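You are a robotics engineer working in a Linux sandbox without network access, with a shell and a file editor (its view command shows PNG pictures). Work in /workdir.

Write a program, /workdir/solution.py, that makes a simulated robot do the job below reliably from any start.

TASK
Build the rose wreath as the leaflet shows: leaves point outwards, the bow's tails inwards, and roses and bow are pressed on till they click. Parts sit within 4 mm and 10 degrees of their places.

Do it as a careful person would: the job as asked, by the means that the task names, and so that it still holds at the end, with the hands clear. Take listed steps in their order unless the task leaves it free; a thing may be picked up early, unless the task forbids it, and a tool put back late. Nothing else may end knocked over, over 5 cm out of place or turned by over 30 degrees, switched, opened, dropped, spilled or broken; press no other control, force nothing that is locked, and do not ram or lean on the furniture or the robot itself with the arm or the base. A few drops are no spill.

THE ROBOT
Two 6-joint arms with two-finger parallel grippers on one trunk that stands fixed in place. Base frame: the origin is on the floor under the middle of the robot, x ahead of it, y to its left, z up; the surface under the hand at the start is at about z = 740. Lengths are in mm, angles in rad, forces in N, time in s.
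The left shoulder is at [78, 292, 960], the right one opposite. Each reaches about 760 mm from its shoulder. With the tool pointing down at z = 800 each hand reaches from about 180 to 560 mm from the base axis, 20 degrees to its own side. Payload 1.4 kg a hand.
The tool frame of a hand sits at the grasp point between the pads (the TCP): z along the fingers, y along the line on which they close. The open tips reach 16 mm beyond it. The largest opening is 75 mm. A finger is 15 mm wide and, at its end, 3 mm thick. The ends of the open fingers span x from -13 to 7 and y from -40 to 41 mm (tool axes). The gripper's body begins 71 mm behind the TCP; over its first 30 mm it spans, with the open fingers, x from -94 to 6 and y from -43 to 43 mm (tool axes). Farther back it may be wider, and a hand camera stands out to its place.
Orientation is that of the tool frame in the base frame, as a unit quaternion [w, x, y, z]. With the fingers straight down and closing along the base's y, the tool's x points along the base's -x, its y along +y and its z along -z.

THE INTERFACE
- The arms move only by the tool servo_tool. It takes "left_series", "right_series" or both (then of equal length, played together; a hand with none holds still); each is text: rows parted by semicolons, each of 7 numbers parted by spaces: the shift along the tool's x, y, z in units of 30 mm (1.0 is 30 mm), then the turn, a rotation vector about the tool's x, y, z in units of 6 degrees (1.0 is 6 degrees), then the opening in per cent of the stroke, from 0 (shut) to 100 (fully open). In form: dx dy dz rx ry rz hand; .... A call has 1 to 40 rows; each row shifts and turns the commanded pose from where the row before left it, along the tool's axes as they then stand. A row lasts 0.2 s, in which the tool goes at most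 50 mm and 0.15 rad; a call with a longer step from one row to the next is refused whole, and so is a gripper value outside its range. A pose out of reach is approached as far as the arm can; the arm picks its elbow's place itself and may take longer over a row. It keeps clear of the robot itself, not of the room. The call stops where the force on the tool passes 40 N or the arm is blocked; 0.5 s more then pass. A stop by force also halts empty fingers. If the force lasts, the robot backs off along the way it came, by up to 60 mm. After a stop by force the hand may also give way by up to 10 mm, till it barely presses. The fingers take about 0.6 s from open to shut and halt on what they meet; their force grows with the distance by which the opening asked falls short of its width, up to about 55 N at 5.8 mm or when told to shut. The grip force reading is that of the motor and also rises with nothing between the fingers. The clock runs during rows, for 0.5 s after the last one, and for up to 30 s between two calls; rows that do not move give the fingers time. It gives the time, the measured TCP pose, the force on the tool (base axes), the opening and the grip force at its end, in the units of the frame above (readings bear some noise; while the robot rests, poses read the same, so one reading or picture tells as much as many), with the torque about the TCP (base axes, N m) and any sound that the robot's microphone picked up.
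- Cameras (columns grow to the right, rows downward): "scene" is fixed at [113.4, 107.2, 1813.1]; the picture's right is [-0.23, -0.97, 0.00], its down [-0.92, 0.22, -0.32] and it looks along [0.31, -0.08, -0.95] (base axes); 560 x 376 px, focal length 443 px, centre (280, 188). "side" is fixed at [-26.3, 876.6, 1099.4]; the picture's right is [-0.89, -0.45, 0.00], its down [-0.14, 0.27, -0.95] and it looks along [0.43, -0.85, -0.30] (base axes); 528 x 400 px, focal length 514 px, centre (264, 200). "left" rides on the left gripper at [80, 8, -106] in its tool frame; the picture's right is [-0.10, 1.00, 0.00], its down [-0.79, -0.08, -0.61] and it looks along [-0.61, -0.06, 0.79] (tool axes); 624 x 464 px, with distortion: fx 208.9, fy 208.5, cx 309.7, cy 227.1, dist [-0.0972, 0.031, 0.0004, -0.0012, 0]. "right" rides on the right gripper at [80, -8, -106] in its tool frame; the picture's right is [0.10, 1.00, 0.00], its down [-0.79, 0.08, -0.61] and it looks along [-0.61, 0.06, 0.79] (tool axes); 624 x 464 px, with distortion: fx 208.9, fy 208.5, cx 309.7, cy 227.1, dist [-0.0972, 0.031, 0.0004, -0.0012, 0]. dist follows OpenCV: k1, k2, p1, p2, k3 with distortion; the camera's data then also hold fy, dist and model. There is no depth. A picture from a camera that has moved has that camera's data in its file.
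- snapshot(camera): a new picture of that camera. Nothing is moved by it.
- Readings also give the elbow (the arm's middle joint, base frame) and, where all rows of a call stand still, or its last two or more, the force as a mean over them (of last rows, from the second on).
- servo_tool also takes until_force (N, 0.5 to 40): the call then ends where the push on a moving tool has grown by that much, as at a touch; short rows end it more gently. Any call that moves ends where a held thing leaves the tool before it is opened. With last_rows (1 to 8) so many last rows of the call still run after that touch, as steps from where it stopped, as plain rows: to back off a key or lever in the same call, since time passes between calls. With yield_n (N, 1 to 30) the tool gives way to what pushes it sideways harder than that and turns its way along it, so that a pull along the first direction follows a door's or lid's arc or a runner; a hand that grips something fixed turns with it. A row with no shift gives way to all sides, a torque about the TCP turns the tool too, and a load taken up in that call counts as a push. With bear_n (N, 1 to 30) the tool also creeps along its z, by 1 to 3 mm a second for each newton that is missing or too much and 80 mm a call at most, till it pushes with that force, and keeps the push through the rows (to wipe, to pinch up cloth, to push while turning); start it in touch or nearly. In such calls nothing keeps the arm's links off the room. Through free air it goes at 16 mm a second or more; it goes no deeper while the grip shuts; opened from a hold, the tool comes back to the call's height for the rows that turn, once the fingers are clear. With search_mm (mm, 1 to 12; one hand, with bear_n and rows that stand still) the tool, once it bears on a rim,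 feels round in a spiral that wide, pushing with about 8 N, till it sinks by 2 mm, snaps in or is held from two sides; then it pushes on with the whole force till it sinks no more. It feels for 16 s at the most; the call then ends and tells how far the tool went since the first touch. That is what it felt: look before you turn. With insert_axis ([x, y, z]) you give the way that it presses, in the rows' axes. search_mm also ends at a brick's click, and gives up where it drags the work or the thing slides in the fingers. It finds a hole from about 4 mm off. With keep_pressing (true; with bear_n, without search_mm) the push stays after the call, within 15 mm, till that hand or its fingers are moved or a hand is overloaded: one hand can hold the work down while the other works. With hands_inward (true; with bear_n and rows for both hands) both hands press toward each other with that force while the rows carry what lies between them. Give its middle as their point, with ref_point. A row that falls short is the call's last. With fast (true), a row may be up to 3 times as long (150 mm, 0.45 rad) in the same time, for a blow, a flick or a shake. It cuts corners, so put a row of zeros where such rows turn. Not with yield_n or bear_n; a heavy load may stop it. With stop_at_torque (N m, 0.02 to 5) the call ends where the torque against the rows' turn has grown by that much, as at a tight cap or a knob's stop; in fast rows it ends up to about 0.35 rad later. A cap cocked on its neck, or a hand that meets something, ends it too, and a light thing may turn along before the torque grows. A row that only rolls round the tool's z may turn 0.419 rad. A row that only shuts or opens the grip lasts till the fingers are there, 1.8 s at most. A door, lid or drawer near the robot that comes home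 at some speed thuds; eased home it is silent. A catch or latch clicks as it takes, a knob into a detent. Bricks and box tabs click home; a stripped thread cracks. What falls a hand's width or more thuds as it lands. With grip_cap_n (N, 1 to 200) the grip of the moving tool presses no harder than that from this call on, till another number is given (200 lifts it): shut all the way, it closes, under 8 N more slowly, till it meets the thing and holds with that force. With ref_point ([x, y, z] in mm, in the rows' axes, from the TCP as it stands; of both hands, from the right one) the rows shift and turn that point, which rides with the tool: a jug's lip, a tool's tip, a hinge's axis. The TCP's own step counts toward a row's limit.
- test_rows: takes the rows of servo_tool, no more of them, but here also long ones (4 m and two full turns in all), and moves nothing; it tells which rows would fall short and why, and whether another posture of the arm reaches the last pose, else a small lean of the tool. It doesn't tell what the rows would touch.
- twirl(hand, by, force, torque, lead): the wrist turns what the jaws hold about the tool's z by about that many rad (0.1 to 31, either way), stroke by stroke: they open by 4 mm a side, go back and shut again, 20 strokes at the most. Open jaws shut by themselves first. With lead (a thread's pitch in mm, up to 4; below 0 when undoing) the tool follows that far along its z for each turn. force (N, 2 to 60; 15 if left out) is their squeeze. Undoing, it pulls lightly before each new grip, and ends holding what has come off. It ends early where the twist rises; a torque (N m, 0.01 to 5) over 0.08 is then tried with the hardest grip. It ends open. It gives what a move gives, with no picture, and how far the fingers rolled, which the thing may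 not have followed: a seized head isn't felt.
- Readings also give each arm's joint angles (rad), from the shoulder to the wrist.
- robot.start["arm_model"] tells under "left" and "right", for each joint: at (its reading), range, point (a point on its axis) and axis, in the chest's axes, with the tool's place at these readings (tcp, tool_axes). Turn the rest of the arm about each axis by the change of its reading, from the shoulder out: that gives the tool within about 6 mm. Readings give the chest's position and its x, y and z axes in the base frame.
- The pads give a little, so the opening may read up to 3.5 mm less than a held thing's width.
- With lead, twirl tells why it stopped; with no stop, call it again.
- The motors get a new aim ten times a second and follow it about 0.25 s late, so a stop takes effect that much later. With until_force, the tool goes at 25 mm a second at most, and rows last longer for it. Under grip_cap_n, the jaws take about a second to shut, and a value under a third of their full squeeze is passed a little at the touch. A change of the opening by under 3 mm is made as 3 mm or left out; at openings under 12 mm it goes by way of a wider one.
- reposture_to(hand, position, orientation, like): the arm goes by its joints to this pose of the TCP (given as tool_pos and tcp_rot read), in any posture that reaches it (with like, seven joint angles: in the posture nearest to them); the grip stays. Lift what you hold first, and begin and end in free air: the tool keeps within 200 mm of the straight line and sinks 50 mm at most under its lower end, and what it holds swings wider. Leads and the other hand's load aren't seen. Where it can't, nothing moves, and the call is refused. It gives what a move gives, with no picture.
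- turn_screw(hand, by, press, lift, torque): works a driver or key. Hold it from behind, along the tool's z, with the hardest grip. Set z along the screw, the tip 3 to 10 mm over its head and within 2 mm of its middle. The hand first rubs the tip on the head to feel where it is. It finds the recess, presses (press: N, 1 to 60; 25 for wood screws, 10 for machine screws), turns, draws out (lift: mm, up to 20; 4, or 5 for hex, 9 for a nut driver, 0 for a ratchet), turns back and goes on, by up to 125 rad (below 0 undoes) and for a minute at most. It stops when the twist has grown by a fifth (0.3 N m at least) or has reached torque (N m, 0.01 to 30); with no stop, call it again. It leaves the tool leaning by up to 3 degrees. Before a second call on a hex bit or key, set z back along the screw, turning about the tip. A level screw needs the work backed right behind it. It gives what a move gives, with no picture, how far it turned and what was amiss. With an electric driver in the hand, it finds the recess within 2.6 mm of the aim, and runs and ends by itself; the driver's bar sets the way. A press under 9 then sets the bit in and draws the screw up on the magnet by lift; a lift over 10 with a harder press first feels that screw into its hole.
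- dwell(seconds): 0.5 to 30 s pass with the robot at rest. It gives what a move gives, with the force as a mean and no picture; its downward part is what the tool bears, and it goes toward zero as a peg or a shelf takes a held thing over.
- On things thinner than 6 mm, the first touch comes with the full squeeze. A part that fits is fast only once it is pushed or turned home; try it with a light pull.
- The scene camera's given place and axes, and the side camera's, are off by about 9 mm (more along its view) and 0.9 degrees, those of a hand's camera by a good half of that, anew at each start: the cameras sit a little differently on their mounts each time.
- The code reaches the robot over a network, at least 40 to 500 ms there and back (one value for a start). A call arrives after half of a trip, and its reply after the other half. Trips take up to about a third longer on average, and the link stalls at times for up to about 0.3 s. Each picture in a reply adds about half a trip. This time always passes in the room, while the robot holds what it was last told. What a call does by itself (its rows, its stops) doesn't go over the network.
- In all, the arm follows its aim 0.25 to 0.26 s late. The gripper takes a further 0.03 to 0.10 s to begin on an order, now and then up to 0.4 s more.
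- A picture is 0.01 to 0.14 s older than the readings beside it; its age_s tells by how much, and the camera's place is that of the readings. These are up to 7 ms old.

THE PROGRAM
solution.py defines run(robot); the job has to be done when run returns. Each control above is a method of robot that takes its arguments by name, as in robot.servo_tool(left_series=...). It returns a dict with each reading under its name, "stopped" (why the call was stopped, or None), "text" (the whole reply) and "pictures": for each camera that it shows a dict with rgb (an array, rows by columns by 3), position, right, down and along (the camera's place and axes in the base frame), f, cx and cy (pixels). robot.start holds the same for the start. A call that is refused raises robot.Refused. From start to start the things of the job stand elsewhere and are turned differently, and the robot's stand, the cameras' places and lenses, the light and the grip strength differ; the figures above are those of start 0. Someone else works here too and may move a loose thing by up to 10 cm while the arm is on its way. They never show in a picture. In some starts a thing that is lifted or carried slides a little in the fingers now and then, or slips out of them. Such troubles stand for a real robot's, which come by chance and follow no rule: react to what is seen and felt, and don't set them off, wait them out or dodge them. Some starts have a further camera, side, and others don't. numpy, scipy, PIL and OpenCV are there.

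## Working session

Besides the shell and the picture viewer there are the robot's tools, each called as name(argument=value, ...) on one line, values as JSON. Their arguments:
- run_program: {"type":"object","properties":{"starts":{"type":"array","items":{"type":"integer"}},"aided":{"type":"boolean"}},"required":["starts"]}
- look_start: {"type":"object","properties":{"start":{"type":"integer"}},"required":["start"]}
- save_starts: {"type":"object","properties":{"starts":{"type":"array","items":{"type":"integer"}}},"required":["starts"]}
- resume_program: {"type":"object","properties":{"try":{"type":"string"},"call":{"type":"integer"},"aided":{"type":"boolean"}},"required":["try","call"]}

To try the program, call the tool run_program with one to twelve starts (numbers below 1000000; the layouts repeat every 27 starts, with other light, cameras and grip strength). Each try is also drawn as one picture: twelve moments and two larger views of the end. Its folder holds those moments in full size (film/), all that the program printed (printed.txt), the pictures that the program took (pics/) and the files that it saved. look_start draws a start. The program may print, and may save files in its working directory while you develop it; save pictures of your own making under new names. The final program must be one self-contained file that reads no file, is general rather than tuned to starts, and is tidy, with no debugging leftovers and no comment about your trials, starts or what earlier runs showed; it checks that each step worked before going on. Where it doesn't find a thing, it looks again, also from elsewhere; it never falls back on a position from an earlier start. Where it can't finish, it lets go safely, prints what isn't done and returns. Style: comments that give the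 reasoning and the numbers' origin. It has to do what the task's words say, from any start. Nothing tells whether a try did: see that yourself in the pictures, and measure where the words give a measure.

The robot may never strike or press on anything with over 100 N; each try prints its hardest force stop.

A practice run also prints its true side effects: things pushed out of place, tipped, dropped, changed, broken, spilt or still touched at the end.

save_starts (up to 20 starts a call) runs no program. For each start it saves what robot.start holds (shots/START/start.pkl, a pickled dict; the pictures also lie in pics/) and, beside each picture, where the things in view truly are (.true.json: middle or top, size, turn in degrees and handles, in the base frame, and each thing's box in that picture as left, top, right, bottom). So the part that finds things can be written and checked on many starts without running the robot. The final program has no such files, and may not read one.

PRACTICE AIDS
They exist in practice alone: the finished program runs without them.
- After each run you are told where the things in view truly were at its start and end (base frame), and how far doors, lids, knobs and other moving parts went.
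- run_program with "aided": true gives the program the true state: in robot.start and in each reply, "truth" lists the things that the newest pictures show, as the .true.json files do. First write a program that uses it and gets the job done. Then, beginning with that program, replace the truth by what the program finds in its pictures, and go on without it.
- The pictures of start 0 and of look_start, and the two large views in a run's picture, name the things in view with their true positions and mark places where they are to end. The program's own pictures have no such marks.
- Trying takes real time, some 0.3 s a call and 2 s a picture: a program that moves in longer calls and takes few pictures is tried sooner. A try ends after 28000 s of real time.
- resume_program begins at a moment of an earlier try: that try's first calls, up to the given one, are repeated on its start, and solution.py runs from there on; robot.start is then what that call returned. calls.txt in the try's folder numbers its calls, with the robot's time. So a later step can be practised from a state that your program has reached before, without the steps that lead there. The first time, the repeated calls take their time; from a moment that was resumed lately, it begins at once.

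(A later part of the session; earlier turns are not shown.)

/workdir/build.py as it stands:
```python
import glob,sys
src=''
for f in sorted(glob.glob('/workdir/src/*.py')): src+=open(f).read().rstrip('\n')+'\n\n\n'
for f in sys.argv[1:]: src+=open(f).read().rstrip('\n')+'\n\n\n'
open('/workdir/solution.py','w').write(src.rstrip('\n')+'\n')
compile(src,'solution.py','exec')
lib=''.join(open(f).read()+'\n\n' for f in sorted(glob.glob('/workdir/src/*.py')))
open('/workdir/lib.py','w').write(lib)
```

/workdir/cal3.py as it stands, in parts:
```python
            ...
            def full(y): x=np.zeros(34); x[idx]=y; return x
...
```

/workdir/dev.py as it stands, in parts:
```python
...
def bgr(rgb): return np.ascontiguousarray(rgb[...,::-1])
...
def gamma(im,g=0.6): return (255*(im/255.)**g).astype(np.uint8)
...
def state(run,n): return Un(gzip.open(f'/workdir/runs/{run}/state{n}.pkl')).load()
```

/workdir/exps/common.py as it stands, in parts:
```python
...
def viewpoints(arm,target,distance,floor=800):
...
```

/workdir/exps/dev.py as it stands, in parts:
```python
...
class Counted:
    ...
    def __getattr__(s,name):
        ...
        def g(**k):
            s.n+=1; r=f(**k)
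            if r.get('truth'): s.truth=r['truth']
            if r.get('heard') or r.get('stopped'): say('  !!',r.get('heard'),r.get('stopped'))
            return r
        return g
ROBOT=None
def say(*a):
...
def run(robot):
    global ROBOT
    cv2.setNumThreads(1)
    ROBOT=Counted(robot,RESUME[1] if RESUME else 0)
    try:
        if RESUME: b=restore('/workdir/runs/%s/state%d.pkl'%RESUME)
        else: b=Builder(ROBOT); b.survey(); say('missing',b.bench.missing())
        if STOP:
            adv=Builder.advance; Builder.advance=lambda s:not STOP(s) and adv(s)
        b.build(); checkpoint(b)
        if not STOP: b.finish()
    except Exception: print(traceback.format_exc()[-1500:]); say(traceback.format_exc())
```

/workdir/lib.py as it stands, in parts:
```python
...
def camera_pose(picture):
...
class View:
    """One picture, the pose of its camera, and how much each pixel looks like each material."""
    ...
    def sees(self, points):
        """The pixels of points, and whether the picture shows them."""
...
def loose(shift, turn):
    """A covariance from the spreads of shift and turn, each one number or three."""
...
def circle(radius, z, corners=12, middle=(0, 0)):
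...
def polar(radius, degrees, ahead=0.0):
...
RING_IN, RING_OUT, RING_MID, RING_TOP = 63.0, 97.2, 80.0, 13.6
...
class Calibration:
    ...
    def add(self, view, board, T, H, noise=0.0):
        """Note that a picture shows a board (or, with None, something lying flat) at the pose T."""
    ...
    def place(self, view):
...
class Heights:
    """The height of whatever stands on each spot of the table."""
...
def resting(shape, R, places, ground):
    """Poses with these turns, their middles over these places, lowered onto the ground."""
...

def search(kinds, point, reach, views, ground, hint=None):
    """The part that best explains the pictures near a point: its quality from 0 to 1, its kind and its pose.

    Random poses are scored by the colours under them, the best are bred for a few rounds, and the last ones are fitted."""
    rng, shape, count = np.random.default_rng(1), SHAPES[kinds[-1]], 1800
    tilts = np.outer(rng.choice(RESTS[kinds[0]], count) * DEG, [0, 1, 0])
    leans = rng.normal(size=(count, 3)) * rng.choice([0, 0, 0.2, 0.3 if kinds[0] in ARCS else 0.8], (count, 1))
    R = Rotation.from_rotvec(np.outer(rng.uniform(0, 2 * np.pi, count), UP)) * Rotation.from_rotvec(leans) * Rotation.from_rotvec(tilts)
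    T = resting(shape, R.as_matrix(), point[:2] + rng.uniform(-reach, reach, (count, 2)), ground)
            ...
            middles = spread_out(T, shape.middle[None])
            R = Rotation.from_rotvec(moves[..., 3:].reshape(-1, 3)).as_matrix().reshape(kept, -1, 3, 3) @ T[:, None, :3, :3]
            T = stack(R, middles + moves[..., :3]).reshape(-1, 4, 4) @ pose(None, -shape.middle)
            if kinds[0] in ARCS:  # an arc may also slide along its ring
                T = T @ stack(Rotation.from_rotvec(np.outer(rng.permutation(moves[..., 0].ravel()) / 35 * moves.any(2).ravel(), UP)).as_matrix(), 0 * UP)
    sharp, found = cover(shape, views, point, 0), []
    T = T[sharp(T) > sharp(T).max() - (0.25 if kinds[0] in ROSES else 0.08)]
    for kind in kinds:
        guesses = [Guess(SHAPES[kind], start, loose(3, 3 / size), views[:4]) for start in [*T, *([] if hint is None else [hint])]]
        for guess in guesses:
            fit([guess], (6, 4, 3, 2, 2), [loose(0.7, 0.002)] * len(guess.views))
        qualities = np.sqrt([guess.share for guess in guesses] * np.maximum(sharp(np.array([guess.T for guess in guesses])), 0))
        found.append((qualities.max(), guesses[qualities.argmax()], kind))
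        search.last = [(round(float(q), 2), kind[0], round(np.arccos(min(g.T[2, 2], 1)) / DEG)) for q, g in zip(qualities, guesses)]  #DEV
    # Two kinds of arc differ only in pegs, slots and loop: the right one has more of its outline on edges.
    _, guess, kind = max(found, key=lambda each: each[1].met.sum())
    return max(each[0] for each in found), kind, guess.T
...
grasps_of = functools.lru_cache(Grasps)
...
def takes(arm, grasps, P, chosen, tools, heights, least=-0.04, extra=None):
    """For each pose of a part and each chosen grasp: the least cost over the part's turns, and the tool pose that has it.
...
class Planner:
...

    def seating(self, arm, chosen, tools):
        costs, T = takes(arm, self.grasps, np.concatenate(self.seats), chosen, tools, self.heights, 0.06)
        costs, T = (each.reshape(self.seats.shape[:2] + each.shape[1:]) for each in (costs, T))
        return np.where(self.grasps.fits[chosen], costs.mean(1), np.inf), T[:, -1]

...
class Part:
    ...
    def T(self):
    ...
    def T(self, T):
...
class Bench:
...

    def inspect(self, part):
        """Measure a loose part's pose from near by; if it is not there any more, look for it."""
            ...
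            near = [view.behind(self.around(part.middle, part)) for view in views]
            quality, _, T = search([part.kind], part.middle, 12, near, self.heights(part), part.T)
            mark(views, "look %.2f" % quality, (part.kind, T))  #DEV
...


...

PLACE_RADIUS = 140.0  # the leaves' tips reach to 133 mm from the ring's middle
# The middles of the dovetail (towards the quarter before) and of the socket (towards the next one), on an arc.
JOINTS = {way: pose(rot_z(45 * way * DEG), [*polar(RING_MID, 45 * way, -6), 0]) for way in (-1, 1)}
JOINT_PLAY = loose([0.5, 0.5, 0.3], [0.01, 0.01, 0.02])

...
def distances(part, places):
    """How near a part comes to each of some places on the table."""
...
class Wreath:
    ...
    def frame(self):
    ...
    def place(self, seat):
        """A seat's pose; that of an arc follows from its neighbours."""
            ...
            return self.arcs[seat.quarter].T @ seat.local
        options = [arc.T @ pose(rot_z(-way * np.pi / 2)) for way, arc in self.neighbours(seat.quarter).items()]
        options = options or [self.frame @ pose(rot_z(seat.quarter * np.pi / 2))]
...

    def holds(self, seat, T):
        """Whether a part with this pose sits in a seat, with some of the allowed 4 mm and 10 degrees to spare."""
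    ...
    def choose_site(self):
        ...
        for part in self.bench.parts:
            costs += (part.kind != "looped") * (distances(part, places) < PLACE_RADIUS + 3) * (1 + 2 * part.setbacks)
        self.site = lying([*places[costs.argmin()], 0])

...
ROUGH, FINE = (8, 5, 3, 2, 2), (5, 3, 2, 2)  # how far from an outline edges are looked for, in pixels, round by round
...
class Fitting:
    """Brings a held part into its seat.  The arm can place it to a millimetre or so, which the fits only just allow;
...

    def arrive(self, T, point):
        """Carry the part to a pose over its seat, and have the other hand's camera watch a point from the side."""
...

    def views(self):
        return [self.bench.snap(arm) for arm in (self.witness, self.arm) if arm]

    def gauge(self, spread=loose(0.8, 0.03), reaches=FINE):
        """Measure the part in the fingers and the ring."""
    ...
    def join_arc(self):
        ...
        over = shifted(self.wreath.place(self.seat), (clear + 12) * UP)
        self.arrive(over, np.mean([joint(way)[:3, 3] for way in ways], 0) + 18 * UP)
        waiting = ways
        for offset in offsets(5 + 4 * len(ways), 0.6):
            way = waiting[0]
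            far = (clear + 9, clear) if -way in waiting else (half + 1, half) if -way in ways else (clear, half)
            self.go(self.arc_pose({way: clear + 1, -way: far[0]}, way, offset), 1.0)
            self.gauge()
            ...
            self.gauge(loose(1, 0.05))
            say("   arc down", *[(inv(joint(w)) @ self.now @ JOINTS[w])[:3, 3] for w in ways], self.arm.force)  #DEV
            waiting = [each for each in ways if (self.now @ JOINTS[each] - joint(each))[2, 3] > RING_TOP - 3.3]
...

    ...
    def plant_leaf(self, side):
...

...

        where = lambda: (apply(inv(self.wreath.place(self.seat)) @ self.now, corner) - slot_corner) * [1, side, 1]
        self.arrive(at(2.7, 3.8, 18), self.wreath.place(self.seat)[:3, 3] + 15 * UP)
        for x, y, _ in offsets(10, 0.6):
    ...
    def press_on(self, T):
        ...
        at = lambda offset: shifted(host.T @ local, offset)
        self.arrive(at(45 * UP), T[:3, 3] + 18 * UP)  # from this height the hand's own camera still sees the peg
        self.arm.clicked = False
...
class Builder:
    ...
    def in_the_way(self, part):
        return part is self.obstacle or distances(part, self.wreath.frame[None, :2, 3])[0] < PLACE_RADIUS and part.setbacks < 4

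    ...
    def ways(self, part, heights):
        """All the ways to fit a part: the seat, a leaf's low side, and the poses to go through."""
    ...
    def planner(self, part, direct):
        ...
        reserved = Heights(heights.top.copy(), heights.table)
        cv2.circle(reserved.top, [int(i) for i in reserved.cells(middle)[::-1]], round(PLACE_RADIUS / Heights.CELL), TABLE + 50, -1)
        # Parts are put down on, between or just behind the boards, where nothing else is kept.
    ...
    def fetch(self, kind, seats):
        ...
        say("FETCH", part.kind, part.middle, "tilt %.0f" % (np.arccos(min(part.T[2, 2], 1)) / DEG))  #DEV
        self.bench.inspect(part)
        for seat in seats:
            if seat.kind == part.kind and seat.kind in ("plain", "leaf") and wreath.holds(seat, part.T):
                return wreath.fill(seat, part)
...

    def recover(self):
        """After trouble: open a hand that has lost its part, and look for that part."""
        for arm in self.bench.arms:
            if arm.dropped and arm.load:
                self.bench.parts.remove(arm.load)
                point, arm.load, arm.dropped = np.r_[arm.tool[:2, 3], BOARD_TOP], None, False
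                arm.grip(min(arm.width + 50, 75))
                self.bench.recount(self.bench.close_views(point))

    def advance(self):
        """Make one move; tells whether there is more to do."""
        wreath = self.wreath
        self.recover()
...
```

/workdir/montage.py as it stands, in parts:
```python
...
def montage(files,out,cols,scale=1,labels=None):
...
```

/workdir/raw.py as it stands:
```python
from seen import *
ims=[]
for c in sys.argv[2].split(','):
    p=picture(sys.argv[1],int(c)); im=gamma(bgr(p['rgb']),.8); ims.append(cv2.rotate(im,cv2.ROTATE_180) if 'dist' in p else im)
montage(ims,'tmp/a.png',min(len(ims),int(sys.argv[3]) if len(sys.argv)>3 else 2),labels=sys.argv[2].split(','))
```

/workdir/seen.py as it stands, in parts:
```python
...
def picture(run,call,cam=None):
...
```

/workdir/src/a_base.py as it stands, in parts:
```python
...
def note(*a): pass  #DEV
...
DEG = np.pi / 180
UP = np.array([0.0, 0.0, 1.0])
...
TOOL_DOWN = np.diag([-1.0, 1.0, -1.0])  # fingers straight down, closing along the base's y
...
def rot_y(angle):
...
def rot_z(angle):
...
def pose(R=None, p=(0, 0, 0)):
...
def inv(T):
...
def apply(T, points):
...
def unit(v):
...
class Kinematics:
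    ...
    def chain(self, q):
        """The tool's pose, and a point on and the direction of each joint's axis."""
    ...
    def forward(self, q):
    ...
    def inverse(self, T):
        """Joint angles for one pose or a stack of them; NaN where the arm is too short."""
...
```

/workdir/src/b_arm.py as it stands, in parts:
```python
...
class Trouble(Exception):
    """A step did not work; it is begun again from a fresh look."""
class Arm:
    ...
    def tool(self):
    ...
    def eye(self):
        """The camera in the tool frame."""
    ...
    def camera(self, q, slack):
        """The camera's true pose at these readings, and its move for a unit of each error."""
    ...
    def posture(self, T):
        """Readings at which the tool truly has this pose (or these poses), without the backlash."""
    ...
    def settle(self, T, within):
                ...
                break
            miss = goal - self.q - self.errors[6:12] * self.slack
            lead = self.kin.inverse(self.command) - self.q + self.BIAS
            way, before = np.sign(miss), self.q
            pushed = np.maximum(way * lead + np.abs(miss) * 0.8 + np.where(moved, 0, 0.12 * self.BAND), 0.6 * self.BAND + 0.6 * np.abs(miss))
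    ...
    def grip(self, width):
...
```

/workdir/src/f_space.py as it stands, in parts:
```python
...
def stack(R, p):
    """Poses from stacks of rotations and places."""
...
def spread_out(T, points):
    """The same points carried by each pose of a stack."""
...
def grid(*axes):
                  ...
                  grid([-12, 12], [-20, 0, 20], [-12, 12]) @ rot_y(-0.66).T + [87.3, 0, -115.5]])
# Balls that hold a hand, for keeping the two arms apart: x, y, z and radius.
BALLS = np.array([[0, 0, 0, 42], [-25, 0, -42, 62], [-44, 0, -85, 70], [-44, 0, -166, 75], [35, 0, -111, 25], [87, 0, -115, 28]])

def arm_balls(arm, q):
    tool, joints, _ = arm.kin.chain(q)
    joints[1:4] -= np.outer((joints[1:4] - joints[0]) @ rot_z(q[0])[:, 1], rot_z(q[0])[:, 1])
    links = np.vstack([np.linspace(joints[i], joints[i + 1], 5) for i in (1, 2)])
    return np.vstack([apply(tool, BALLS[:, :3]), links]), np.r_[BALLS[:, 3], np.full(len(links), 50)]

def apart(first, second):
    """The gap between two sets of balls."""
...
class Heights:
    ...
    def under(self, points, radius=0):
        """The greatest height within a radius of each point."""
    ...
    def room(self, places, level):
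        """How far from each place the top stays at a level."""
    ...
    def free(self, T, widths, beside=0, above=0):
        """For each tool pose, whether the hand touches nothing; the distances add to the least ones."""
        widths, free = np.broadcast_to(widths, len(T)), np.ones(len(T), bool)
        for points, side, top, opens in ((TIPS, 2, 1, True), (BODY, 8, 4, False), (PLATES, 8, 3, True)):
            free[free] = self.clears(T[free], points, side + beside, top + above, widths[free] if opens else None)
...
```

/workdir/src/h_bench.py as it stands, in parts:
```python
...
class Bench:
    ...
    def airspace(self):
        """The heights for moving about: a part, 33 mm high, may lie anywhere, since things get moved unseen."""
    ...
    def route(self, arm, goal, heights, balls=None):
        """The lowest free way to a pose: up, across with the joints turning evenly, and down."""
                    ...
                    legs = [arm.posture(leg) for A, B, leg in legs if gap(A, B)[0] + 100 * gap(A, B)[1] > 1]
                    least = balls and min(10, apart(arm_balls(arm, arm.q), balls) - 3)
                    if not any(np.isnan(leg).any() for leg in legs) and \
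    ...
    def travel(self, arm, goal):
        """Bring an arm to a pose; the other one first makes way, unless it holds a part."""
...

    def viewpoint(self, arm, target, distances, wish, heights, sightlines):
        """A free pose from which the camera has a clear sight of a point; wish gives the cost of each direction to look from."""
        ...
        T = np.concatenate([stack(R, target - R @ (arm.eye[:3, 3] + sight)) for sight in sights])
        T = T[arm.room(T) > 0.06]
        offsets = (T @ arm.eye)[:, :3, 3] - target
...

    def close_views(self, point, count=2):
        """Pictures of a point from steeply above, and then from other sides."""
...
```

```bash
cd /workdir && python3 - <<'EOF'
def sub(f,a,b):
    s=open(f).read(); assert s.count(a)==1,(f,a); open(f,'w').write(s.replace(a,b))
sub('exps/dev.py','''            if r.get('heard') or r.get('stopped'): say('  !!',r.get('heard'),r.get('stopped'))
''','''            odd=[l for l in r['text'].split('\\n') if l and not l.startswith(('left','right','chest','clock'))]
            if odd and name!='snapshot': say('  !!',str(odd)[:300])
''')
sub('src/b_arm.py','''            miss = goal - self.q - self.errors[6:12] * self.slack
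''','''            miss = goal - self.q - self.errors[6:12] * self.slack
            if _ > 5: say("      settle", (miss * 1000).round(), ((self.kin.inverse(self.command) - self.q + self.BIAS) * 1000).round(), self.force)  #DEV
''')
EOF
cat > exps/x.py <<'EOF'
RESUME=('034_start0',413)
STOP=lambda b:ROBOT.n>420
_g=Fitting.gauge
def g(s,*a):
    _g(s,*a)
    if ROBOT.n>440: raise Exception('enough')
Fitting.gauge=g
EOF
python3 build.py exps/dev.py exps/x.py
```

```text
(no output)
```

resume_program(try="034_start0", call=413, aided=true)

```text
start 0: the program ran to its end; ended at 810 s after 35 calls; force stops 0; side effects: wreath arc1 is still touched; picture: runs/035_start0/film.png
truly, at the start (base frame, mm): looped wreath arc middle [584.0, 93.0, 751.0], turned -84.0 degrees; plain wreath arc middle [593.0, 306.0, 757.0], turned -77.0 degrees; plain wreath arc middle [460.0, 399.0, 765.0], turned -90.0 degrees; plain wreath arc middle [370.0, 463.0, 765.0], turned -108.0 degrees; leaf sprig middle [457.0, 239.0, 742.0], turned 67.0 degrees; leaf sprig middle [477.0, -160.0, 759.0], turned 0.0 degrees; leaf sprig middle [280.0, -104.0, 749.0], turned 7.0 degrees; leaf sprig middle [616.0, -58.0, 742.0], turned 74.0 degrees; leaf sprig middle [603.0, -300.0, 742.0], turned -58.0 degrees; wreath rose middle [343.0, 71.0, 756.0], turned -41.0 degrees; wreath rose middle [365.0, -329.0, 756.0], turned 51.0 degrees; wreath rose middle [402.0, -160.0, 770.0], turned -90.0 degrees; wreath rose middle [354.0, -253.0, 770.0], turned -13.0 degrees; wreath rose middle [266.0, -32.0, 756.0], turned 49.0 degrees; wreath rose middle [267.0, -286.0, 756.0], turned 55.0 degrees; satin bow middle [298.0, 231.0, 754.0], turned -148.0 degrees
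truly, at the end (base frame, mm): looped wreath arc middle [478.0, 83.0, 751.0], turned -92.0 degrees; plain wreath arc middle [317.0, 90.0, 765.0], turned 88.0 degrees; plain wreath arc middle [395.0, 154.0, 751.0], turned 0.0 degrees; plain wreath arc middle [388.0, 17.0, 751.0], turned 179.0 degrees; leaf sprig middle [362.0, -103.0, 756.0], turned -149.0 degrees; leaf sprig middle [477.0, -160.0, 759.0], turned 0.0 degrees; leaf sprig middle [280.0, -104.0, 749.0], turned 7.0 degrees; leaf sprig middle [616.0, -58.0, 742.0], turned 74.0 degrees; leaf sprig middle [603.0, -300.0, 742.0], turned -58.0 degrees; wreath rose middle [538.0, 208.0, 756.0], turned 10.0 degrees; wreath rose middle [365.0, -329.0, 756.0], turned 51.0 degrees; wreath rose middle [402.0, -160.0, 770.0], turned -90.0 degrees; wreath rose middle [354.0, -253.0, 770.0], turned -13.0 degrees; wreath rose middle [266.0, -32.0, 756.0], turned 49.0 degrees; wreath rose middle [267.0, -286.0, 756.0], turned 55.0 degrees; satin bow middle [298.0, 231.0, 754.0], turned -148.0 degrees
Traceback (most recent call last):
  File "solution.py", line 2262, in run
    b.build(); checkpoint(b)
    ~~~~~~~^^
  File "solution.py", line 2182, in build
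    if not self.advance():
           ~~~~~~~~~~~~^^
  File "solution.py", line 2261, in <lambda>
    adv=Builder.advance; Builder.advance=lambda s:not STOP(s) and adv(s)
                                                                  ~~~^^^
  File "solution.py", line 2164, in advance
    self.bring(holding[0], seats[0].kind)
    ~~~~~~~~~~^^^^^^^^^^^^^^^^^^^^^^^^^^^
  File "solution.py", line 2118, in bring
    fitting.join_arc()
    ~~~~~~~~~~~~~~~~^^
  File "solution.py", line 1911, in join_arc
    self.gauge(loose(1, 0.05))
    ~~~~~~~~~~^^^^^^^^^^^^^^^^
  File "solution.py", line 2272, in g
    if ROBOT.n>440: raise Exception('enough')
                    ^^^^^^^^^^^^^^^^^^^^^^^^^
Exception: enough
```

```bash
cd /workdir && cut -c1-330 runs/035_start0/log.txt | head -50
```

```text
 413 --- cpu 1 real 255 mem 97
 413   BRING 0.1 seat (2, 0) [307.2  61.9 767.2] lean 20 room 0.41
 419   !! ['the left forearm leant on something, up to 5 N']
 421     measure [-0.1 -0.2 -0.9  0.9  0.6 -0.1] [  0. 318.] [  0. 374.] ring 0.73 [0.2 1.1 1. ] [0.1 0.4 1.1] [0.5 0.8 0.9]
 428       settle [-24. -53.  27. -41. -35. -11.] [-37. -92.  50. -59. -54. -28.] [ 3.5 -3.8 -1.6]
 429       settle [-24. -51.  24. -38. -34.  -8.] [-37. -89.  47. -56. -53. -25.] [ 3.6 -3.8 -1.4]
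 430       settle [-25. -49.  22. -36. -36.  -9.] [-38. -89.  45. -54. -56. -27.] [ 3.5 -4.  -1.1]
 431       settle [-25. -50.  22. -36. -36.  -9.] [-38. -88.  45. -54. -54. -26.] [ 3.1 -4.1 -1.8]
 434     measure [-0.  -0.  -0.2  0.  -0.1 -0. ] [  0. 348.] [  0. 400.] ring 0.71 [-0.4  0.  -0.2] [ 0.4  0.3 -0.3] [-1.4  1.5 -0.3]
 441       settle [-26. -44.  22. -30. -26. -16.] [-38. -84.  47. -50. -44. -33.] [ 2.7 -4.6 -1.1]
 442       settle [-26. -43.  20. -28. -26. -16.] [-38. -82.  45. -47. -45. -33.] [ 2.8 -4.6 -1. ]
 443       settle [-25. -42.  20. -28. -26. -16.] [-38. -82.  44. -47. -45. -33.] [ 3. -5. -1.]
 444       settle [-25. -40.  17. -25. -25. -15.] [-38. -79.  41. -44. -43. -32.] [ 3.1 -5.1 -1.3]
 445    arc over -1 [0. 0. 0.] [ 6.3  2.2 12.4]
 448     measure [-0.1  0.2  0.6  2.1  0.6 -0. ] [  0. 347.] [  0. 398.] ring 0.72 [-0.6  0.4 -0.7] [-0.5  0.3 -0.6] [-0.7  0.8 -0.6]
 448 Traceback (most recent call last):
  File "solution.py", line 2262, in run
    b.build(); checkpoint(b)
    ~~~~~~~^^
  File "solution.py", line 2182, in build
    if not self.advance():
           ~~~~~~~~~~~~^^
  File "solution.py", line 2261, in <lambda>
    adv=Builder.advance; Builder.advance=lambda s:not STOP(s) and adv(s)
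                                                                  ~~~^^^
  File "solution.py", line 2164, in advance
    self.bring(holding[0], seats[0].kind)
    ~~~~~~~~~~^^^^^^^^^^^^^^^^^^^^^^^^^^^
  File "solution.py", line 2118, in bring
    fitting.join_arc()
    ~~~~~~~~~~~~~~~~^^
  File "solution.py", line 1911, in join_arc
    self.gauge(loose(1, 0.05))
    ~~~~~~~~~~^^^^^^^^^^^^^^^^
  File "solution.py", line 2272, in g
    if ROBOT.n>440: raise Exception('enough')
                    ^^^^^^^^^^^^^^^^^^^^^^^^^
Exception: enough
```

```bash
cd /workdir && python3 - <<'EOF'
def sub(f,a,b):
    s=open(f).read(); assert s.count(a)==1,(f,a); open(f,'w').write(s.replace(a,b))
sub('src/f_space.py','''    tool, joints, _ = arm.kin.chain(q)
    joints[1:4] -= np.outer((joints[1:4] - joints[0]) @ rot_z(q[0])[:, 1], rot_z(q[0])[:, 1])
''','''    tool, joints, axes = arm.kin.chain(q)
    joints[1:4] -= np.outer((joints[1:4] - joints[0]) @ axes[1], axes[1])
''')
sub('exps/dev.py',"print(traceback.format_exc()[-1500:]); say(traceback.format_exc())","print(traceback.format_exc()[-300:]); say(traceback.format_exc())")
EOF
python3 build.py; python3 - <<'EOF'
from seen import *
np.set_printoptions(precision=0)
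run='034_start0'; b=state(run,413); L,R=b.bench.arms
def q(a,c): return a.kin.inverse(camera_pose(picture(run,c))@inv(a.mount))
for c in (420,433,697,766,779):
    qr,ql=q(R,c),q(L,c+1); A,B=arm_balls(L,ql),arm_balls(R,qr); D=np.linalg.norm(A[0][:,None]-B[0],axis=2)-A[1][:,None]-B[1]
    print(c,'apart %.0f'%D.min(),np.unravel_index(D.argmin(),D.shape)[0],np.unravel_index(D.argmin(),D.shape)[1])
# draw the balls into pictures
ims=[]
for c,a,w in ((420,L,R),(697,L,R),(766,L,R),(698,R,L)):
    p=picture(run,c); v=View(p,w.camera(q(w,c),w.slack)[0]); im=gamma(bgr(p['rgb']),.7); P,r=arm_balls(a,q(a,c+1 if a is L else c-1))
    for x,s in zip(P,r):
        d=unit(x-v.T[:3,3]); D=np.linalg.norm(x-v.T[:3,3]); u=unit(np.cross(d,UP)); w2=np.cross(d,u); al=np.arcsin(min(s/D,.99))
        ring=v.T[:3,3]+100*(np.cos(al)*d+np.sin(al)*(circle(1,0,60)[:,:1]*u+circle(1,0,60)[:,1:2]*w2)); px,ok=v.sees(ring)
        for e in px[ok]: cv2.circle(im,tuple(e.astype(int).tolist()),1,(255,0,255),-1)
    ims.append(cv2.rotate(im,cv2.ROTATE_180))
montage(ims,'tmp/a.png',2)
EOF
```

```text
420 apart -2 15 0
433 apart 5 15 0
697 apart 158 2 1
766 apart -5 14 0
779 apart 3 14 0
```

View /workdir/tmp/a.png

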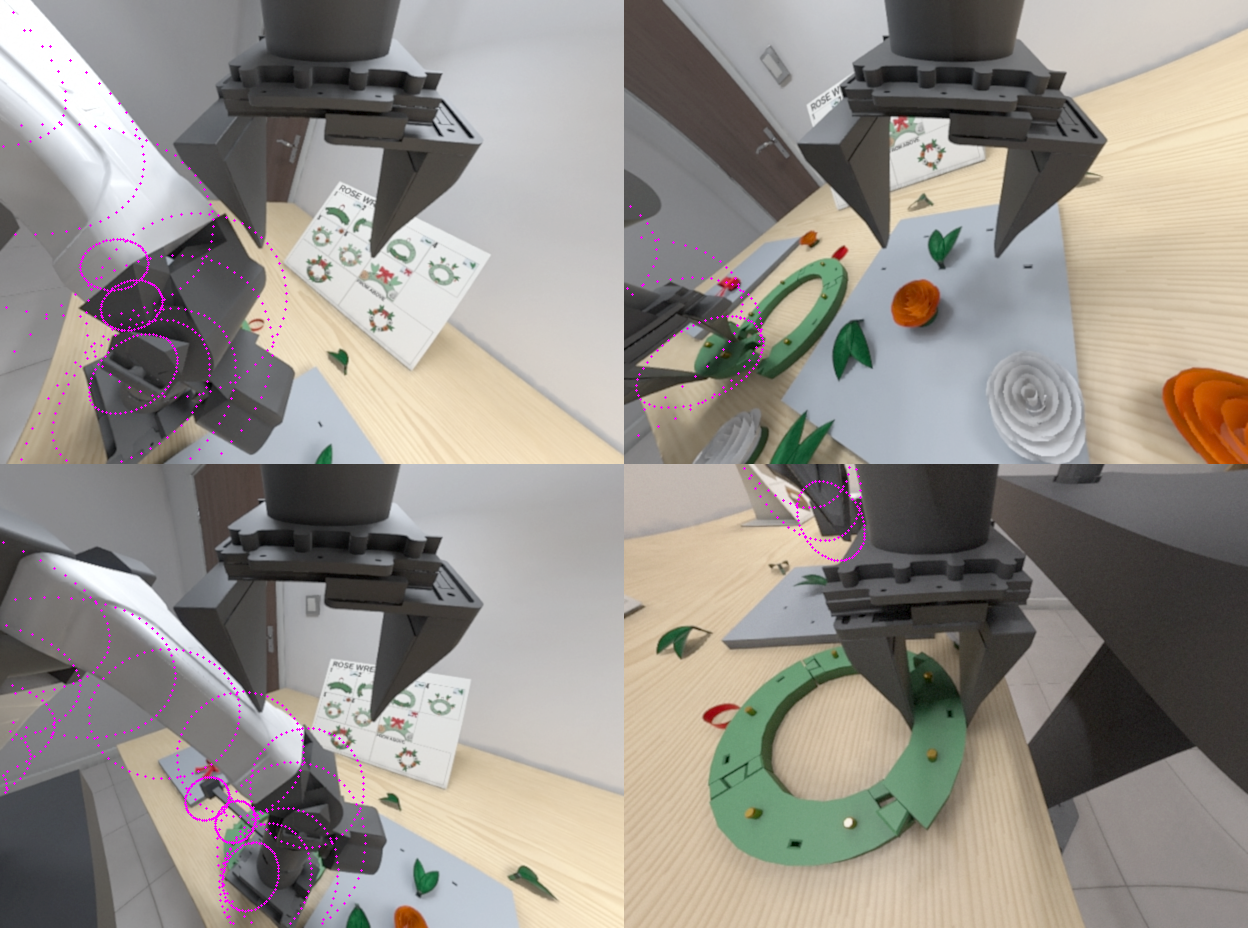

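```bash
cd /workdir && python3 - <<'EOF'
def sub(f,a,b):
    s=open(f).read(); assert s.count(a)==1,(f,a); open(f,'w').write(s.replace(a,b))
sub('src/f_space.py','''    links = np.vstack([np.linspace(joints[i], joints[i + 1], 5) for i in (1, 2)])
    return np.vstack([apply(tool, BALLS[:, :3]), links]), np.r_[BALLS[:, 3], np.full(len(links), 50)]''','''    across = np.cross(UP, unit(joints[3] - joints[0]))
    over = unit(np.cross(joints[3] - joints[2], across))  # the forearm runs above the line of its joints
    motor = apply(tool, WRIST) + 65 * unit(np.cross(tool[:3, 2], across))
    links = np.vstack([np.linspace(joints[1], joints[2], 5), np.linspace(joints[2], joints[3], 6) + 25 * over, joints[3], motor])
    return np.vstack([apply(tool, BALLS[:, :3]), links]), np.r_[BALLS[:, 3], np.full(len(links), 52)]''')
sub('src/f_space.py','''# Balls that hold a hand''','''WRIST = np.array([-44.0, 0, -166])  # a motor stands out from here, away from the robot
# Balls that hold a hand''')
sub('src/f_space.py','[-44, 0, -166, 75]','[*WRIST, 70]')
sub('src/f_space.py','''        widths, free = np.broadcast_to(widths, len(T)), np.ones(len(T), bool)
''','''        motor = spread_out(T, WRIST[None])[:, 0] + 60 * unit([1, 0, 0] - T[:, :3, 2] * T[:, :1, 2])
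        widths, free = np.broadcast_to(widths, len(T)), motor[:, 2] - self.under(motor, 56) > 45
''')
s=open('src/h_bench.py').read()
a=s.index('    def viewpoint(self'); b=s.index('    def close_views')
s=s[:a]+'''    def viewpoints(self, arm, targets, distances, wish, heights):
        """Free poses from which the camera sees some points, the best first; wish gives the cost of each direction to look from."""
        target, other, sightlines = targets.mean(0), self.other(arm), self.heights()
        azimuth = np.arctan2(*(target[:2] - arm.kin.foot)[::-1])
        out, side, roll = grid(np.arange(-0.5, 1.3, 0.2), np.arange(-0.9, 0.91, 0.3), np.arange(-1.8, 1.9, 0.36)).T
        R = Rotation.from_euler("ZYX", np.c_[azimuth + 0 * out, -out, side]).as_matrix() @ \\
            Rotation.from_rotvec(np.outer(roll, UP)).as_matrix() @ TOOL_DOWN
        # The fingers hide the lower half of the picture; these directions lie in the upper one.
        sights = [distance * unit(np.array([a, b, 1.0])) for distance in distances for a in (-0.3, -0.12) for b in (-0.5, 0, 0.5)]
        T = np.concatenate([stack(R, target - R @ (arm.eye[:3, 3] + sight)) for sight in sights])
        T = T[arm.room(T) > 0.06] if len(T) else T
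        T = T[heights.free(T, 75, 20, 12)]
        if not len(T):
            return
        eyes, postures = (T @ arm.eye)[:, :3, 3], arm.posture(T)
        rays = targets[:, None] + (eyes[:, None] - targets)[:, :, None] * np.linspace(0.2, 1, 12)[:, None]
        blocked = rays[..., 2] < sightlines.under(rays, 4)
        balls = arm_balls(other, other.q)
        if other.load:  # the balls are made smaller, as what they hold has gaps
            blocked |= (np.linalg.norm(rays[..., None, :] - balls[0][1:], axis=-1) < 0.75 * balls[1][1:]).any(-1)
        hidden = blocked.any(2).mean(1)
        costs = wish(unit(eyes - target)) + np.linalg.norm(eyes - target, axis=1) / 250 + 0.08 * np.abs(postures - arm.q).max(1) + 4 * hidden
        for i in np.argsort(costs):
            # A hand that is watched still has to sink and lean, hence the wide berth.
            if hidden[i] < 0.65 and (not other.load or apart(arm_balls(arm, postures[i]), balls) > 45):
                self.last = costs[i], hidden[i], np.linalg.norm(eyes[i] - target), unit(eyes[i] - target)  #DEV
                yield T[i]

    def stand(self, targets, wish, arms, distances=(165, 215, 290)):
        """Bring the first of some arms that can see some points to its viewpoint, and give that arm."""
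        heights = self.airspace()
        for arm in arms:
            other = self.other(arm)
            for T in itertools.islice(self.viewpoints(arm, np.reshape(targets, (-1, 3)), distances, wish, heights), 0, 24, 4):
                if self.route(arm, T, heights, other.load and arm_balls(other, other.q)) is not None:
                    self.travel(arm, T)
                    return arm
        raise Trouble("no viewpoint")

'''+s[b:]
s=s.replace("T = T[arm.room(T) > 0.06] if len(T) else T","T = T[arm.room(T) > 0.06]")
s=s.replace("least = balls and min(10, apart(arm_balls(arm, arm.q), balls) - 3)","least = balls and min(30, apart(arm_balls(arm, arm.q), balls) - 12)")
open('src/h_bench.py','w').write(s)
EOF
python3 build.py; cat > wit.py <<'EOF'
from seen import *
import time
np.set_printoptions(precision=1)
b=state('034_start0',389); bench=b.bench; L,R=bench.arms; w=b.wreath; H=bench.airspace()
for a in (L,R):
  o=bench.other(a); o.note(o.parking); o.load=None
  for ang in range(0,360,60):
    for roll in (0,90):
        P=w.frame[:3,3]+np.r_[polar(80,ang),RING_TOP]; az=np.arctan2(*(P[:2]-a.kin.foot)[::-1])
        T=np.array([pose(rot_z(az)@rot_y(-l)@rot_z(roll*DEG*a.sign)@TOOL_DOWN,P+[0,0,50]) for l in (0,.2,.4,.6)]); T=T[a.room(T)>.15]
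        if not len(T): continue
        a.note(a.kin.forward(a.posture(T[0]))); a.load=bench.parts[-1]
        own=unit((a.tool@a.eye)[:3,3]-P); t=time.time(); res='none'
        for k,V in enumerate(itertools.islice(bench.viewpoints(o,np.array([P,P+[0,0,25]]),(215,265,320,390),lambda e:np.abs(e@own)+4*np.abs(e[:,2]-.6),H),0,24,4)):
            if bench.route(o,V,H,arm_balls(a,a.q)) is not None: res='k%d cost %.1f hid %.1f d %.0f'%(k,*bench.last[:3]),bench.last[3],'dot %.1f'%(bench.last[3]@own); break
        print(a.side,ang,roll,*res,'%.1fs'%(time.time()-t))
  a.load=None
EOF
python3 wit.py
```

```text
left 0 0 k0 cost 1.8 hid 0.0 d 265 [-0.1 -0.8  0.6] dot 0.4 0.6s
left 0 90 k0 cost 2.2 hid 0.0 d 265 [-0.6 -0.6  0.6] dot 0.9 0.5s
left 60 0 k0 cost 1.8 hid 0.0 d 265 [-0.  -0.8  0.6] dot 0.4 0.4s
left 60 90 k0 cost 2.3 hid 0.0 d 265 [-0.5 -0.7  0.6] dot 0.9 0.5s
left 120 0 k0 cost 1.7 hid 0.0 d 265 [ 0.1 -0.8  0.6] dot 0.4 0.4s
left 120 90 k2 cost 2.3 hid 0.0 d 265 [-0.5 -0.6  0.6] dot 0.9 0.8s
left 180 0 k1 cost 1.8 hid 0.0 d 265 [-0.4 -0.7  0.6] dot 0.4 0.7s
left 180 90 k3 cost 2.2 hid 0.0 d 320 [-0.2 -0.8  0.6] dot 0.8 0.9s
left 240 0 k0 cost 1.7 hid 0.0 d 320 [-0.1 -0.8  0.6] dot 0.3 0.6s
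left 240 90 k1 cost 2.1 hid 0.0 d 265 [-0.5 -0.7  0.6] dot 0.9 0.7s
left 300 0 k0 cost 1.6 hid 0.0 d 265 [-0.2 -0.8  0.6] dot 0.3 0.5s
left 300 90 k1 cost 2.2 hid 0.0 d 265 [-0.  -0.9  0.5] dot 0.7 0.7s
right 0 0 k0 cost 1.5 hid 0.0 d 320 [-0.1  0.8  0.6] dot 0.0 0.5s
right 0 90 k0 cost 1.9 hid 0.0 d 265 [-0.1  0.8  0.6] dot 0.6 0.4s
right 60 0 k0 cost 1.3 hid 0.0 d 265 [-0.4  0.7  0.6] dot 0.1 0.4s
right 60 90 k0 cost 1.9 hid 0.0 d 265 [-0.2  0.8  0.6] dot 0.6 0.4s
right 120 0 k0 cost 1.4 hid 0.0 d 320 [-0.3  0.8  0.6] dot 0.0 0.4s
right 120 90 k0 cost 1.9 hid 0.0 d 265 [0.4 0.8 0.5] dot 0.3 0.5s
right 180 0 k0 cost 1.6 hid 0.0 d 320 [-0.2  0.8  0.6] dot 0.2 0.4s
right 180 90 k1 cost 2.1 hid 0.0 d 320 [-0.2  0.8  0.6] dot 0.8 0.8s
right 240 0 k0 cost 1.7 hid 0.0 d 320 [-0.1  0.8  0.6] dot 0.3 0.4s
right 240 90 k1 cost 2.2 hid 0.0 d 320 [-0.1  0.8  0.6] dot 0.8 0.9s
right 300 0 k0 cost 1.6 hid 0.0 d 320 [-0.   0.8  0.6] dot 0.1 0.4s
right 300 90 k0 cost 2.1 hid 0.0 d 265 [-0.1  0.8  0.6] dot 0.9 0.4s
```

```bash
cd /workdir && cat > ed.py <<'EOF'
def sub(f,a,b):
    import glob
    f=glob.glob('/workdir/src/%s_*.py'%f)[0] if '/' not in f else f
    s=open(f).read(); assert s.count(a)==1,(f,s.count(a),a); open(f,'w').write(s.replace(a,b))
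def swap(f,start,end,new):
    import glob
    f=glob.glob('/workdir/src/%s_*.py'%f)[0]
    s=open(f).read(); assert s.count(start)==1,(f,start); a=s.index(start); b=s.index(end,a+1) if end else len(s); open(f,'w').write(s[:a]+new+s[b:])
EOF
python3 - <<'EOF'
from ed import *
sub('i','''JOINTS = {way: pose(rot_z(45 * way * DEG), [*polar(RING_MID, 45 * way, -6), 0]) for way in (-1, 1)}
JOINT_PLAY = loose([0.5, 0.5, 0.3], [0.01, 0.01, 0.02])''','''# A joint can be pulled 2 mm apart; they coincide when it is half way.
JOINTS = {way: pose(rot_z(45 * way * DEG), [*polar(RING_MID, 45 * way, 0.5 * way - 6), 0]) for way in (-1, 1)}
JOINT_PLAY = loose([0.4, 0.7, 0.3], [0.01, 0.01, 0.02])''')
sub('i','''[arc.T @ pose(rot_z(-way * np.pi / 2)) for way''','''[arc.T @ JOINTS[-way] @ inv(JOINTS[way]) for way''')
sub('i','''PLACE_RADIUS = 140.0  # the leaves' tips reach to 133 mm from the ring's middle''','''# The leaves' tips reach to 133 mm from the ring's middle; more is cleared, as the ring slides while it is built.
WREATH_RADIUS, PLACE_RADIUS = 135.0, 146.0''')
sub('i','< PLACE_RADIUS + 3)','< PLACE_RADIUS)')
sub('k','''        return part is self.obstacle or distances(part, self.wreath.frame[None, :2, 3])[0] < PLACE_RADIUS and part.setbacks < 4''','''        radius = WREATH_RADIUS if self.wreath.arcs else PLACE_RADIUS
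        return part is self.obstacle or distances(part, self.wreath.frame[None, :2, 3])[0] < radius and part.setbacks < 4''')
sub('k','round(PLACE_RADIUS / Heights.CELL)','round((PLACE_RADIUS + 6) / Heights.CELL)')
swap('j','    def arrive(','    def views(','''    def arrive(self, T, points):
        """Carry the part to a pose over its seat, and have the other hand's camera watch it and some points from the side."""
        bench, other = self.bench, self.bench.other(self.arm)
        bench.travel(self.arm, T @ inv(self.arm.hold))
        points = np.vstack([points, np.add(points, 22 * UP)])
        own = unit((self.arm.tool @ self.arm.eye)[:3, 3] - points.mean(0))
        with contextlib.suppress(Trouble):  # one camera will do if it must
            self.witness = bench.stand(points, lambda ways: 2.5 * (ways @ own) ** 2 + 2.5 * np.abs(ways[:, 2] - 0.55), [other], (215, 265, 320, 390))
        say("   witness", self.witness and bench.last, "own", own)  #DEV
        self.gauge(loose(2, 0.06), ROUGH)

''')
sub('j','''        self.arrive(over, np.mean([joint(way)[:3, 3] for way in ways], 0) + 18 * UP)''','''        self.arrive(over, [joint(way)[:3, 3] + RING_TOP * UP for way in ways])''')
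sub('j','''            way = waiting[0]
''','''            way = waiting[0]
            offset = offset - 0.5 * way * joint(way)[:3, 1]  # the dovetail is chamfered, but the arcs' ends are not
''')
sub('j','''self.wreath.place(self.seat)[:3, 3] + 15 * UP)''','''self.wreath.place(self.seat)[:3, 3] + 4 * UP)''')
sub('j','''T[:3, 3] + 18 * UP)''','''T[:3, 3] + 10 * UP)''')
# hints
sub('fa','def search(kinds, point, reach, views, ground, hint=None):','def search(kinds, point, reach, views, ground, hints=()):')
sub('fa','[*T, *([] if hint is None else [hint])]]','[*T, *hints]]')
sub('h','def inspect(self, part):','def inspect(self, part, hints=()):')
sub('h','self.heights(part), part.T)','self.heights(part), [part.T, *hints])')
sub('k','''        self.bench.inspect(part)
        for seat in seats:
            if seat.kind == part.kind and seat.kind in ("plain", "leaf") and wreath.holds(seat, part.T):''','''        near = [seat for seat in seats if seat.kind == part.kind and kind in ("plain", "leaf")
                and np.linalg.norm(apply(wreath.place(seat), part.shape.middle) - part.middle) < 40]
        self.bench.inspect(part, [wreath.place(seat) for seat in near])
        for seat in near:  # after a mishap it may be in its place all the same
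            if wreath.holds(seat, part.T):''')
swap('k','    def recover(','    def advance(','''    def recover(self):
        """Open a hand that has lost its part; that part is looked for below it."""
        for arm in self.bench.arms:
            if arm.dropped and arm.load:
                part, T = arm.load, arm.tool @ arm.hold
                part.T = resting(part.shape, T[None, :3, :3], apply(T, part.shape.middle)[None, :2], self.bench.ground)[0]
                arm.load = None
                arm.grip(min(grasps_of(part.kind).needs[arm.grasp], 75))
                self.bench.inspect(part)
            arm.dropped = False

''')
# planning margins
sub('g','''    def seating(self, arm, chosen, tools):
        costs, T = takes(arm, self.grasps, np.concatenate(self.seats), chosen, tools, self.heights, 0.06)''','''    def seating(self, arm, chosen, tools):
        least = 0.03 if arm.load else 0.12  # a part never lies in the fingers quite as planned
        costs, T = takes(arm, self.grasps, np.concatenate(self.seats), chosen, tools, self.heights, least)''')
sub('j','''            say("   arc down"''','''            say("   arc down"''')
EOF
echo "STOP=lambda b:len(b.wreath.arcs)==4 or ROBOT.n>700" > exps/x.py; python3 build.py exps/dev.py exps/x.py
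cat > log.sh <<'EOF'
# log.sh RUN [grep -E pattern] : log without the routine lines
grep -v -E "^ *[0-9]+ +(find|--- cpu|measure|holds|before|width|held 0|settle)" /workdir/runs/$1/log.txt | grep -E "${2:-.}" | cut -c1-${3:-170} | sed -E 's/  +/ /g'
EOF
chmod +x log.sh
```

```text
(no output)
```

run_program(starts=[0,1,2], aided=true)

```text
start 0: the program ran to its end; ended at 829 s after 461 calls; force stops 0; side effects: none; picture: runs/036_start0/film.png
truly, at the start (base frame, mm): looped wreath arc middle [584.0, 93.0, 751.0], turned -84.0 degrees; plain wreath arc middle [593.0, 306.0, 757.0], turned -77.0 degrees; plain wreath arc middle [460.0, 399.0, 765.0], turned -90.0 degrees; plain wreath arc middle [370.0, 463.0, 765.0], turned -108.0 degrees; leaf sprig middle [457.0, 239.0, 742.0], turned 67.0 degrees; leaf sprig middle [477.0, -160.0, 759.0], turned 0.0 degrees; leaf sprig middle [280.0, -104.0, 749.0], turned 7.0 degrees; leaf sprig middle [616.0, -58.0, 742.0], turned 74.0 degrees; leaf sprig middle [603.0, -300.0, 742.0], turned -58.0 degrees; wreath rose middle [343.0, 71.0, 756.0], turned -41.0 degrees; wreath rose middle [365.0, -329.0, 756.0], turned 51.0 degrees; wreath rose middle [402.0, -160.0, 770.0], turned -90.0 degrees; wreath rose middle [354.0, -253.0, 770.0], turned -13.0 degrees; wreath rose middle [266.0, -32.0, 756.0], turned 49.0 degrees; wreath rose middle [267.0, -286.0, 756.0], turned 55.0 degrees; satin bow middle [298.0, 231.0, 754.0], turned -148.0 degrees
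truly, at the end (base frame, mm): looped wreath arc middle [484.0, 79.0, 751.0], turned -88.0 degrees; plain wreath arc middle [328.0, 77.0, 751.0], turned 93.0 degrees; plain wreath arc middle [399.0, 8.0, 751.0], turned -179.0 degrees; plain wreath arc middle [396.0, 148.0, 751.0], turned 1.0 degrees; leaf sprig middle [457.0, 239.0, 742.0], turned 67.0 degrees; leaf sprig middle [477.0, -160.0, 759.0], turned 0.0 degrees; leaf sprig middle [280.0, -104.0, 749.0], turned 7.0 degrees; leaf sprig middle [616.0, -58.0, 742.0], turned 74.0 degrees; leaf sprig middle [603.0, -300.0, 742.0], turned -58.0 degrees; wreath rose middle [370.0, 341.0, 770.0], turned 11.0 degrees; wreath rose middle [365.0, -329.0, 756.0], turned 51.0 degrees; wreath rose middle [402.0, -160.0, 770.0], turned -90.0 degrees; wreath rose middle [354.0, -253.0, 770.0], turned -13.0 degrees; wreath rose middle [266.0, -32.0, 756.0], turned 49.0 degrees; wreath rose middle [267.0, -286.0, 756.0], turned 55.0 degrees; satin bow middle [298.0, 231.0, 754.0], turned -148.0 degrees
Setback: the looped arc has been moved
Setback: the looped arc is not where it was
Setback: the plain arc does not sit in its place

start 1: the program ran to its end; ended at 692 s after 371 calls; force stops 0; side effects: none; picture: runs/036_start1/film.png
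truly, at the start (base frame, mm): looped wreath arc middle [612.0, 96.0, 751.0], turned 34.0 degrees; plain wreath arc middle [596.0, 347.0, 764.0], turned -78.0 degrees; plain wreath arc middle [488.0, 389.0, 765.0], turned -86.0 degrees; plain wreath arc middle [420.0, 384.0, 765.0], turned -86.0 degrees; leaf sprig middle [438.0, 44.0, 742.0], turned 73.0 degrees; leaf sprig middle [527.0, -210.0, 759.0], turned 0.0 degrees; leaf sprig middle [436.0, -366.0, 742.0], turned 153.0 degrees; leaf sprig middle [317.0, -127.0, 742.0], turned -65.0 degrees; leaf sprig middle [671.0, -52.0, 742.0], turned -145.0 degrees; wreath rose middle [367.0, -300.0, 770.0], turned -150.0 degrees; wreath rose middle [363.0, -38.0, 756.0], turned -156.0 degrees; wreath rose middle [453.0, -273.0, 770.0], turned 119.0 degrees; wreath rose middle [559.0, -45.0, 756.0], turned -35.0 degrees; wreath rose middle [404.0, 127.0, 756.0], turned -53.0 degrees; wreath rose middle [585.0, -111.0, 770.0], turned -91.0 degrees; satin bow middle [304.0, 393.0, 756.0], turned 152.0 degrees
truly, at the end (base frame, mm): looped wreath arc middle [516.0, 118.0, 751.0], turned -90.0 degrees; plain wreath arc middle [431.0, 190.0, 751.0], turned -1.0 degrees; plain wreath arc middle [428.0, 51.0, 751.0], turned 179.0 degrees; plain wreath arc middle [360.0, 123.0, 751.0], turned 90.0 degrees; leaf sprig middle [488.0, -56.0, 742.0], turned 2.0 degrees; leaf sprig middle [527.0, -210.0, 759.0], turned 0.0 degrees; leaf sprig middle [436.0, -366.0, 742.0], turned 153.0 degrees; leaf sprig middle [317.0, -127.0, 742.0], turned -65.0 degrees; leaf sprig middle [671.0, -52.0, 742.0], turned -145.0 degrees; wreath rose middle [367.0, -300.0, 770.0], turned -150.0 degrees; wreath rose middle [363.0, -38.0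, 756.0], turned -156.0 degrees; wreath rose middle [453.0, -273.0, 770.0], turned 119.0 degrees; wreath rose middle [559.0, -45.0, 756.0], turned -35.0 degrees; wreath rose middle [431.0, -153.0, 770.0], turned 51.0 degrees; wreath rose middle [585.0, -111.0, 770.0], turned -91.0 degrees; satin bow middle [304.0, 393.0, 756.0], turned 152.0 degrees
Setback: the plain arc was not gripped well

start 2: the program ran to its end; ended at 825 s after 463 calls; force stops 0; side effects: none; picture: runs/036_start2/film.png
truly, at the start (base frame, mm): looped wreath arc middle [635.0, 62.0, 751.0], turned -83.0 degrees; plain wreath arc middle [619.0, 278.0, 761.0], turned 165.0 degrees; plain wreath arc middle [511.0, 369.0, 765.0], turned -107.0 degrees; plain wreath arc middle [446.0, 389.0, 765.0], turned -107.0 degrees; leaf sprig middle [531.0, -84.0, 750.0], turned -19.0 degrees; leaf sprig middle [527.0, -210.0, 759.0], turned 0.0 degrees; leaf sprig middle [627.0, -289.0, 749.0], turned 174.0 degrees; leaf sprig middle [419.0, 24.0, 742.0], turned 21.0 degrees; leaf sprig middle [370.0, -422.0, 742.0], turned -47.0 degrees; wreath rose middle [345.0, 38.0, 756.0], turned 169.0 degrees; wreath rose middle [487.0, -389.0, 756.0], turned -154.0 degrees; wreath rose middle [417.0, -232.0, 770.0], turned 45.0 degrees; wreath rose middle [438.0, -57.0, 756.0], turned 116.0 degrees; wreath rose middle [594.0, -141.0, 770.0], turned -160.0 degrees; wreath rose middle [587.0, -360.0, 756.0], turned 18.0 degrees; satin bow middle [325.0, 399.0, 756.0], turned -9.0 degrees
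truly, at the end (base frame, mm): looped wreath arc middle [574.0, 143.0, 751.0], turned -58.0 degrees; plain wreath arc middle [442.0, 62.0, 751.0], turned 122.0 degrees; plain wreath arc middle [538.0, 39.0, 751.0], turned -148.0 degrees; plain wreath arc middle [465.0, 158.0, 751.0], turned 32.0 degrees; leaf sprig middle [531.0, -84.0, 750.0], turned -19.0 degrees; leaf sprig middle [527.0, -210.0, 759.0], turned 0.0 degrees; leaf sprig middle [627.0, -289.0, 749.0], turned 174.0 degrees; leaf sprig middle [350.0, -40.0, 742.0], turned -151.0 degrees; leaf sprig middle [370.0, -422.0, 742.0], turned -47.0 degrees; wreath rose middle [345.0, 38.0, 756.0], turned 169.0 degrees; wreath rose middle [487.0, -389.0, 756.0], turned -154.0 degrees; wreath rose middle [417.0, -232.0, 770.0], turned 45.0 degrees; wreath rose middle [438.0, -57.0, 756.0], turned 116.0 degrees; wreath rose middle [594.0, -141.0, 770.0], turned -160.0 degrees; wreath rose middle [587.0, -360.0, 756.0], turned 18.0 degrees; satin bow middle [325.0, 399.0, 756.0], turned -9.0 degrees
```

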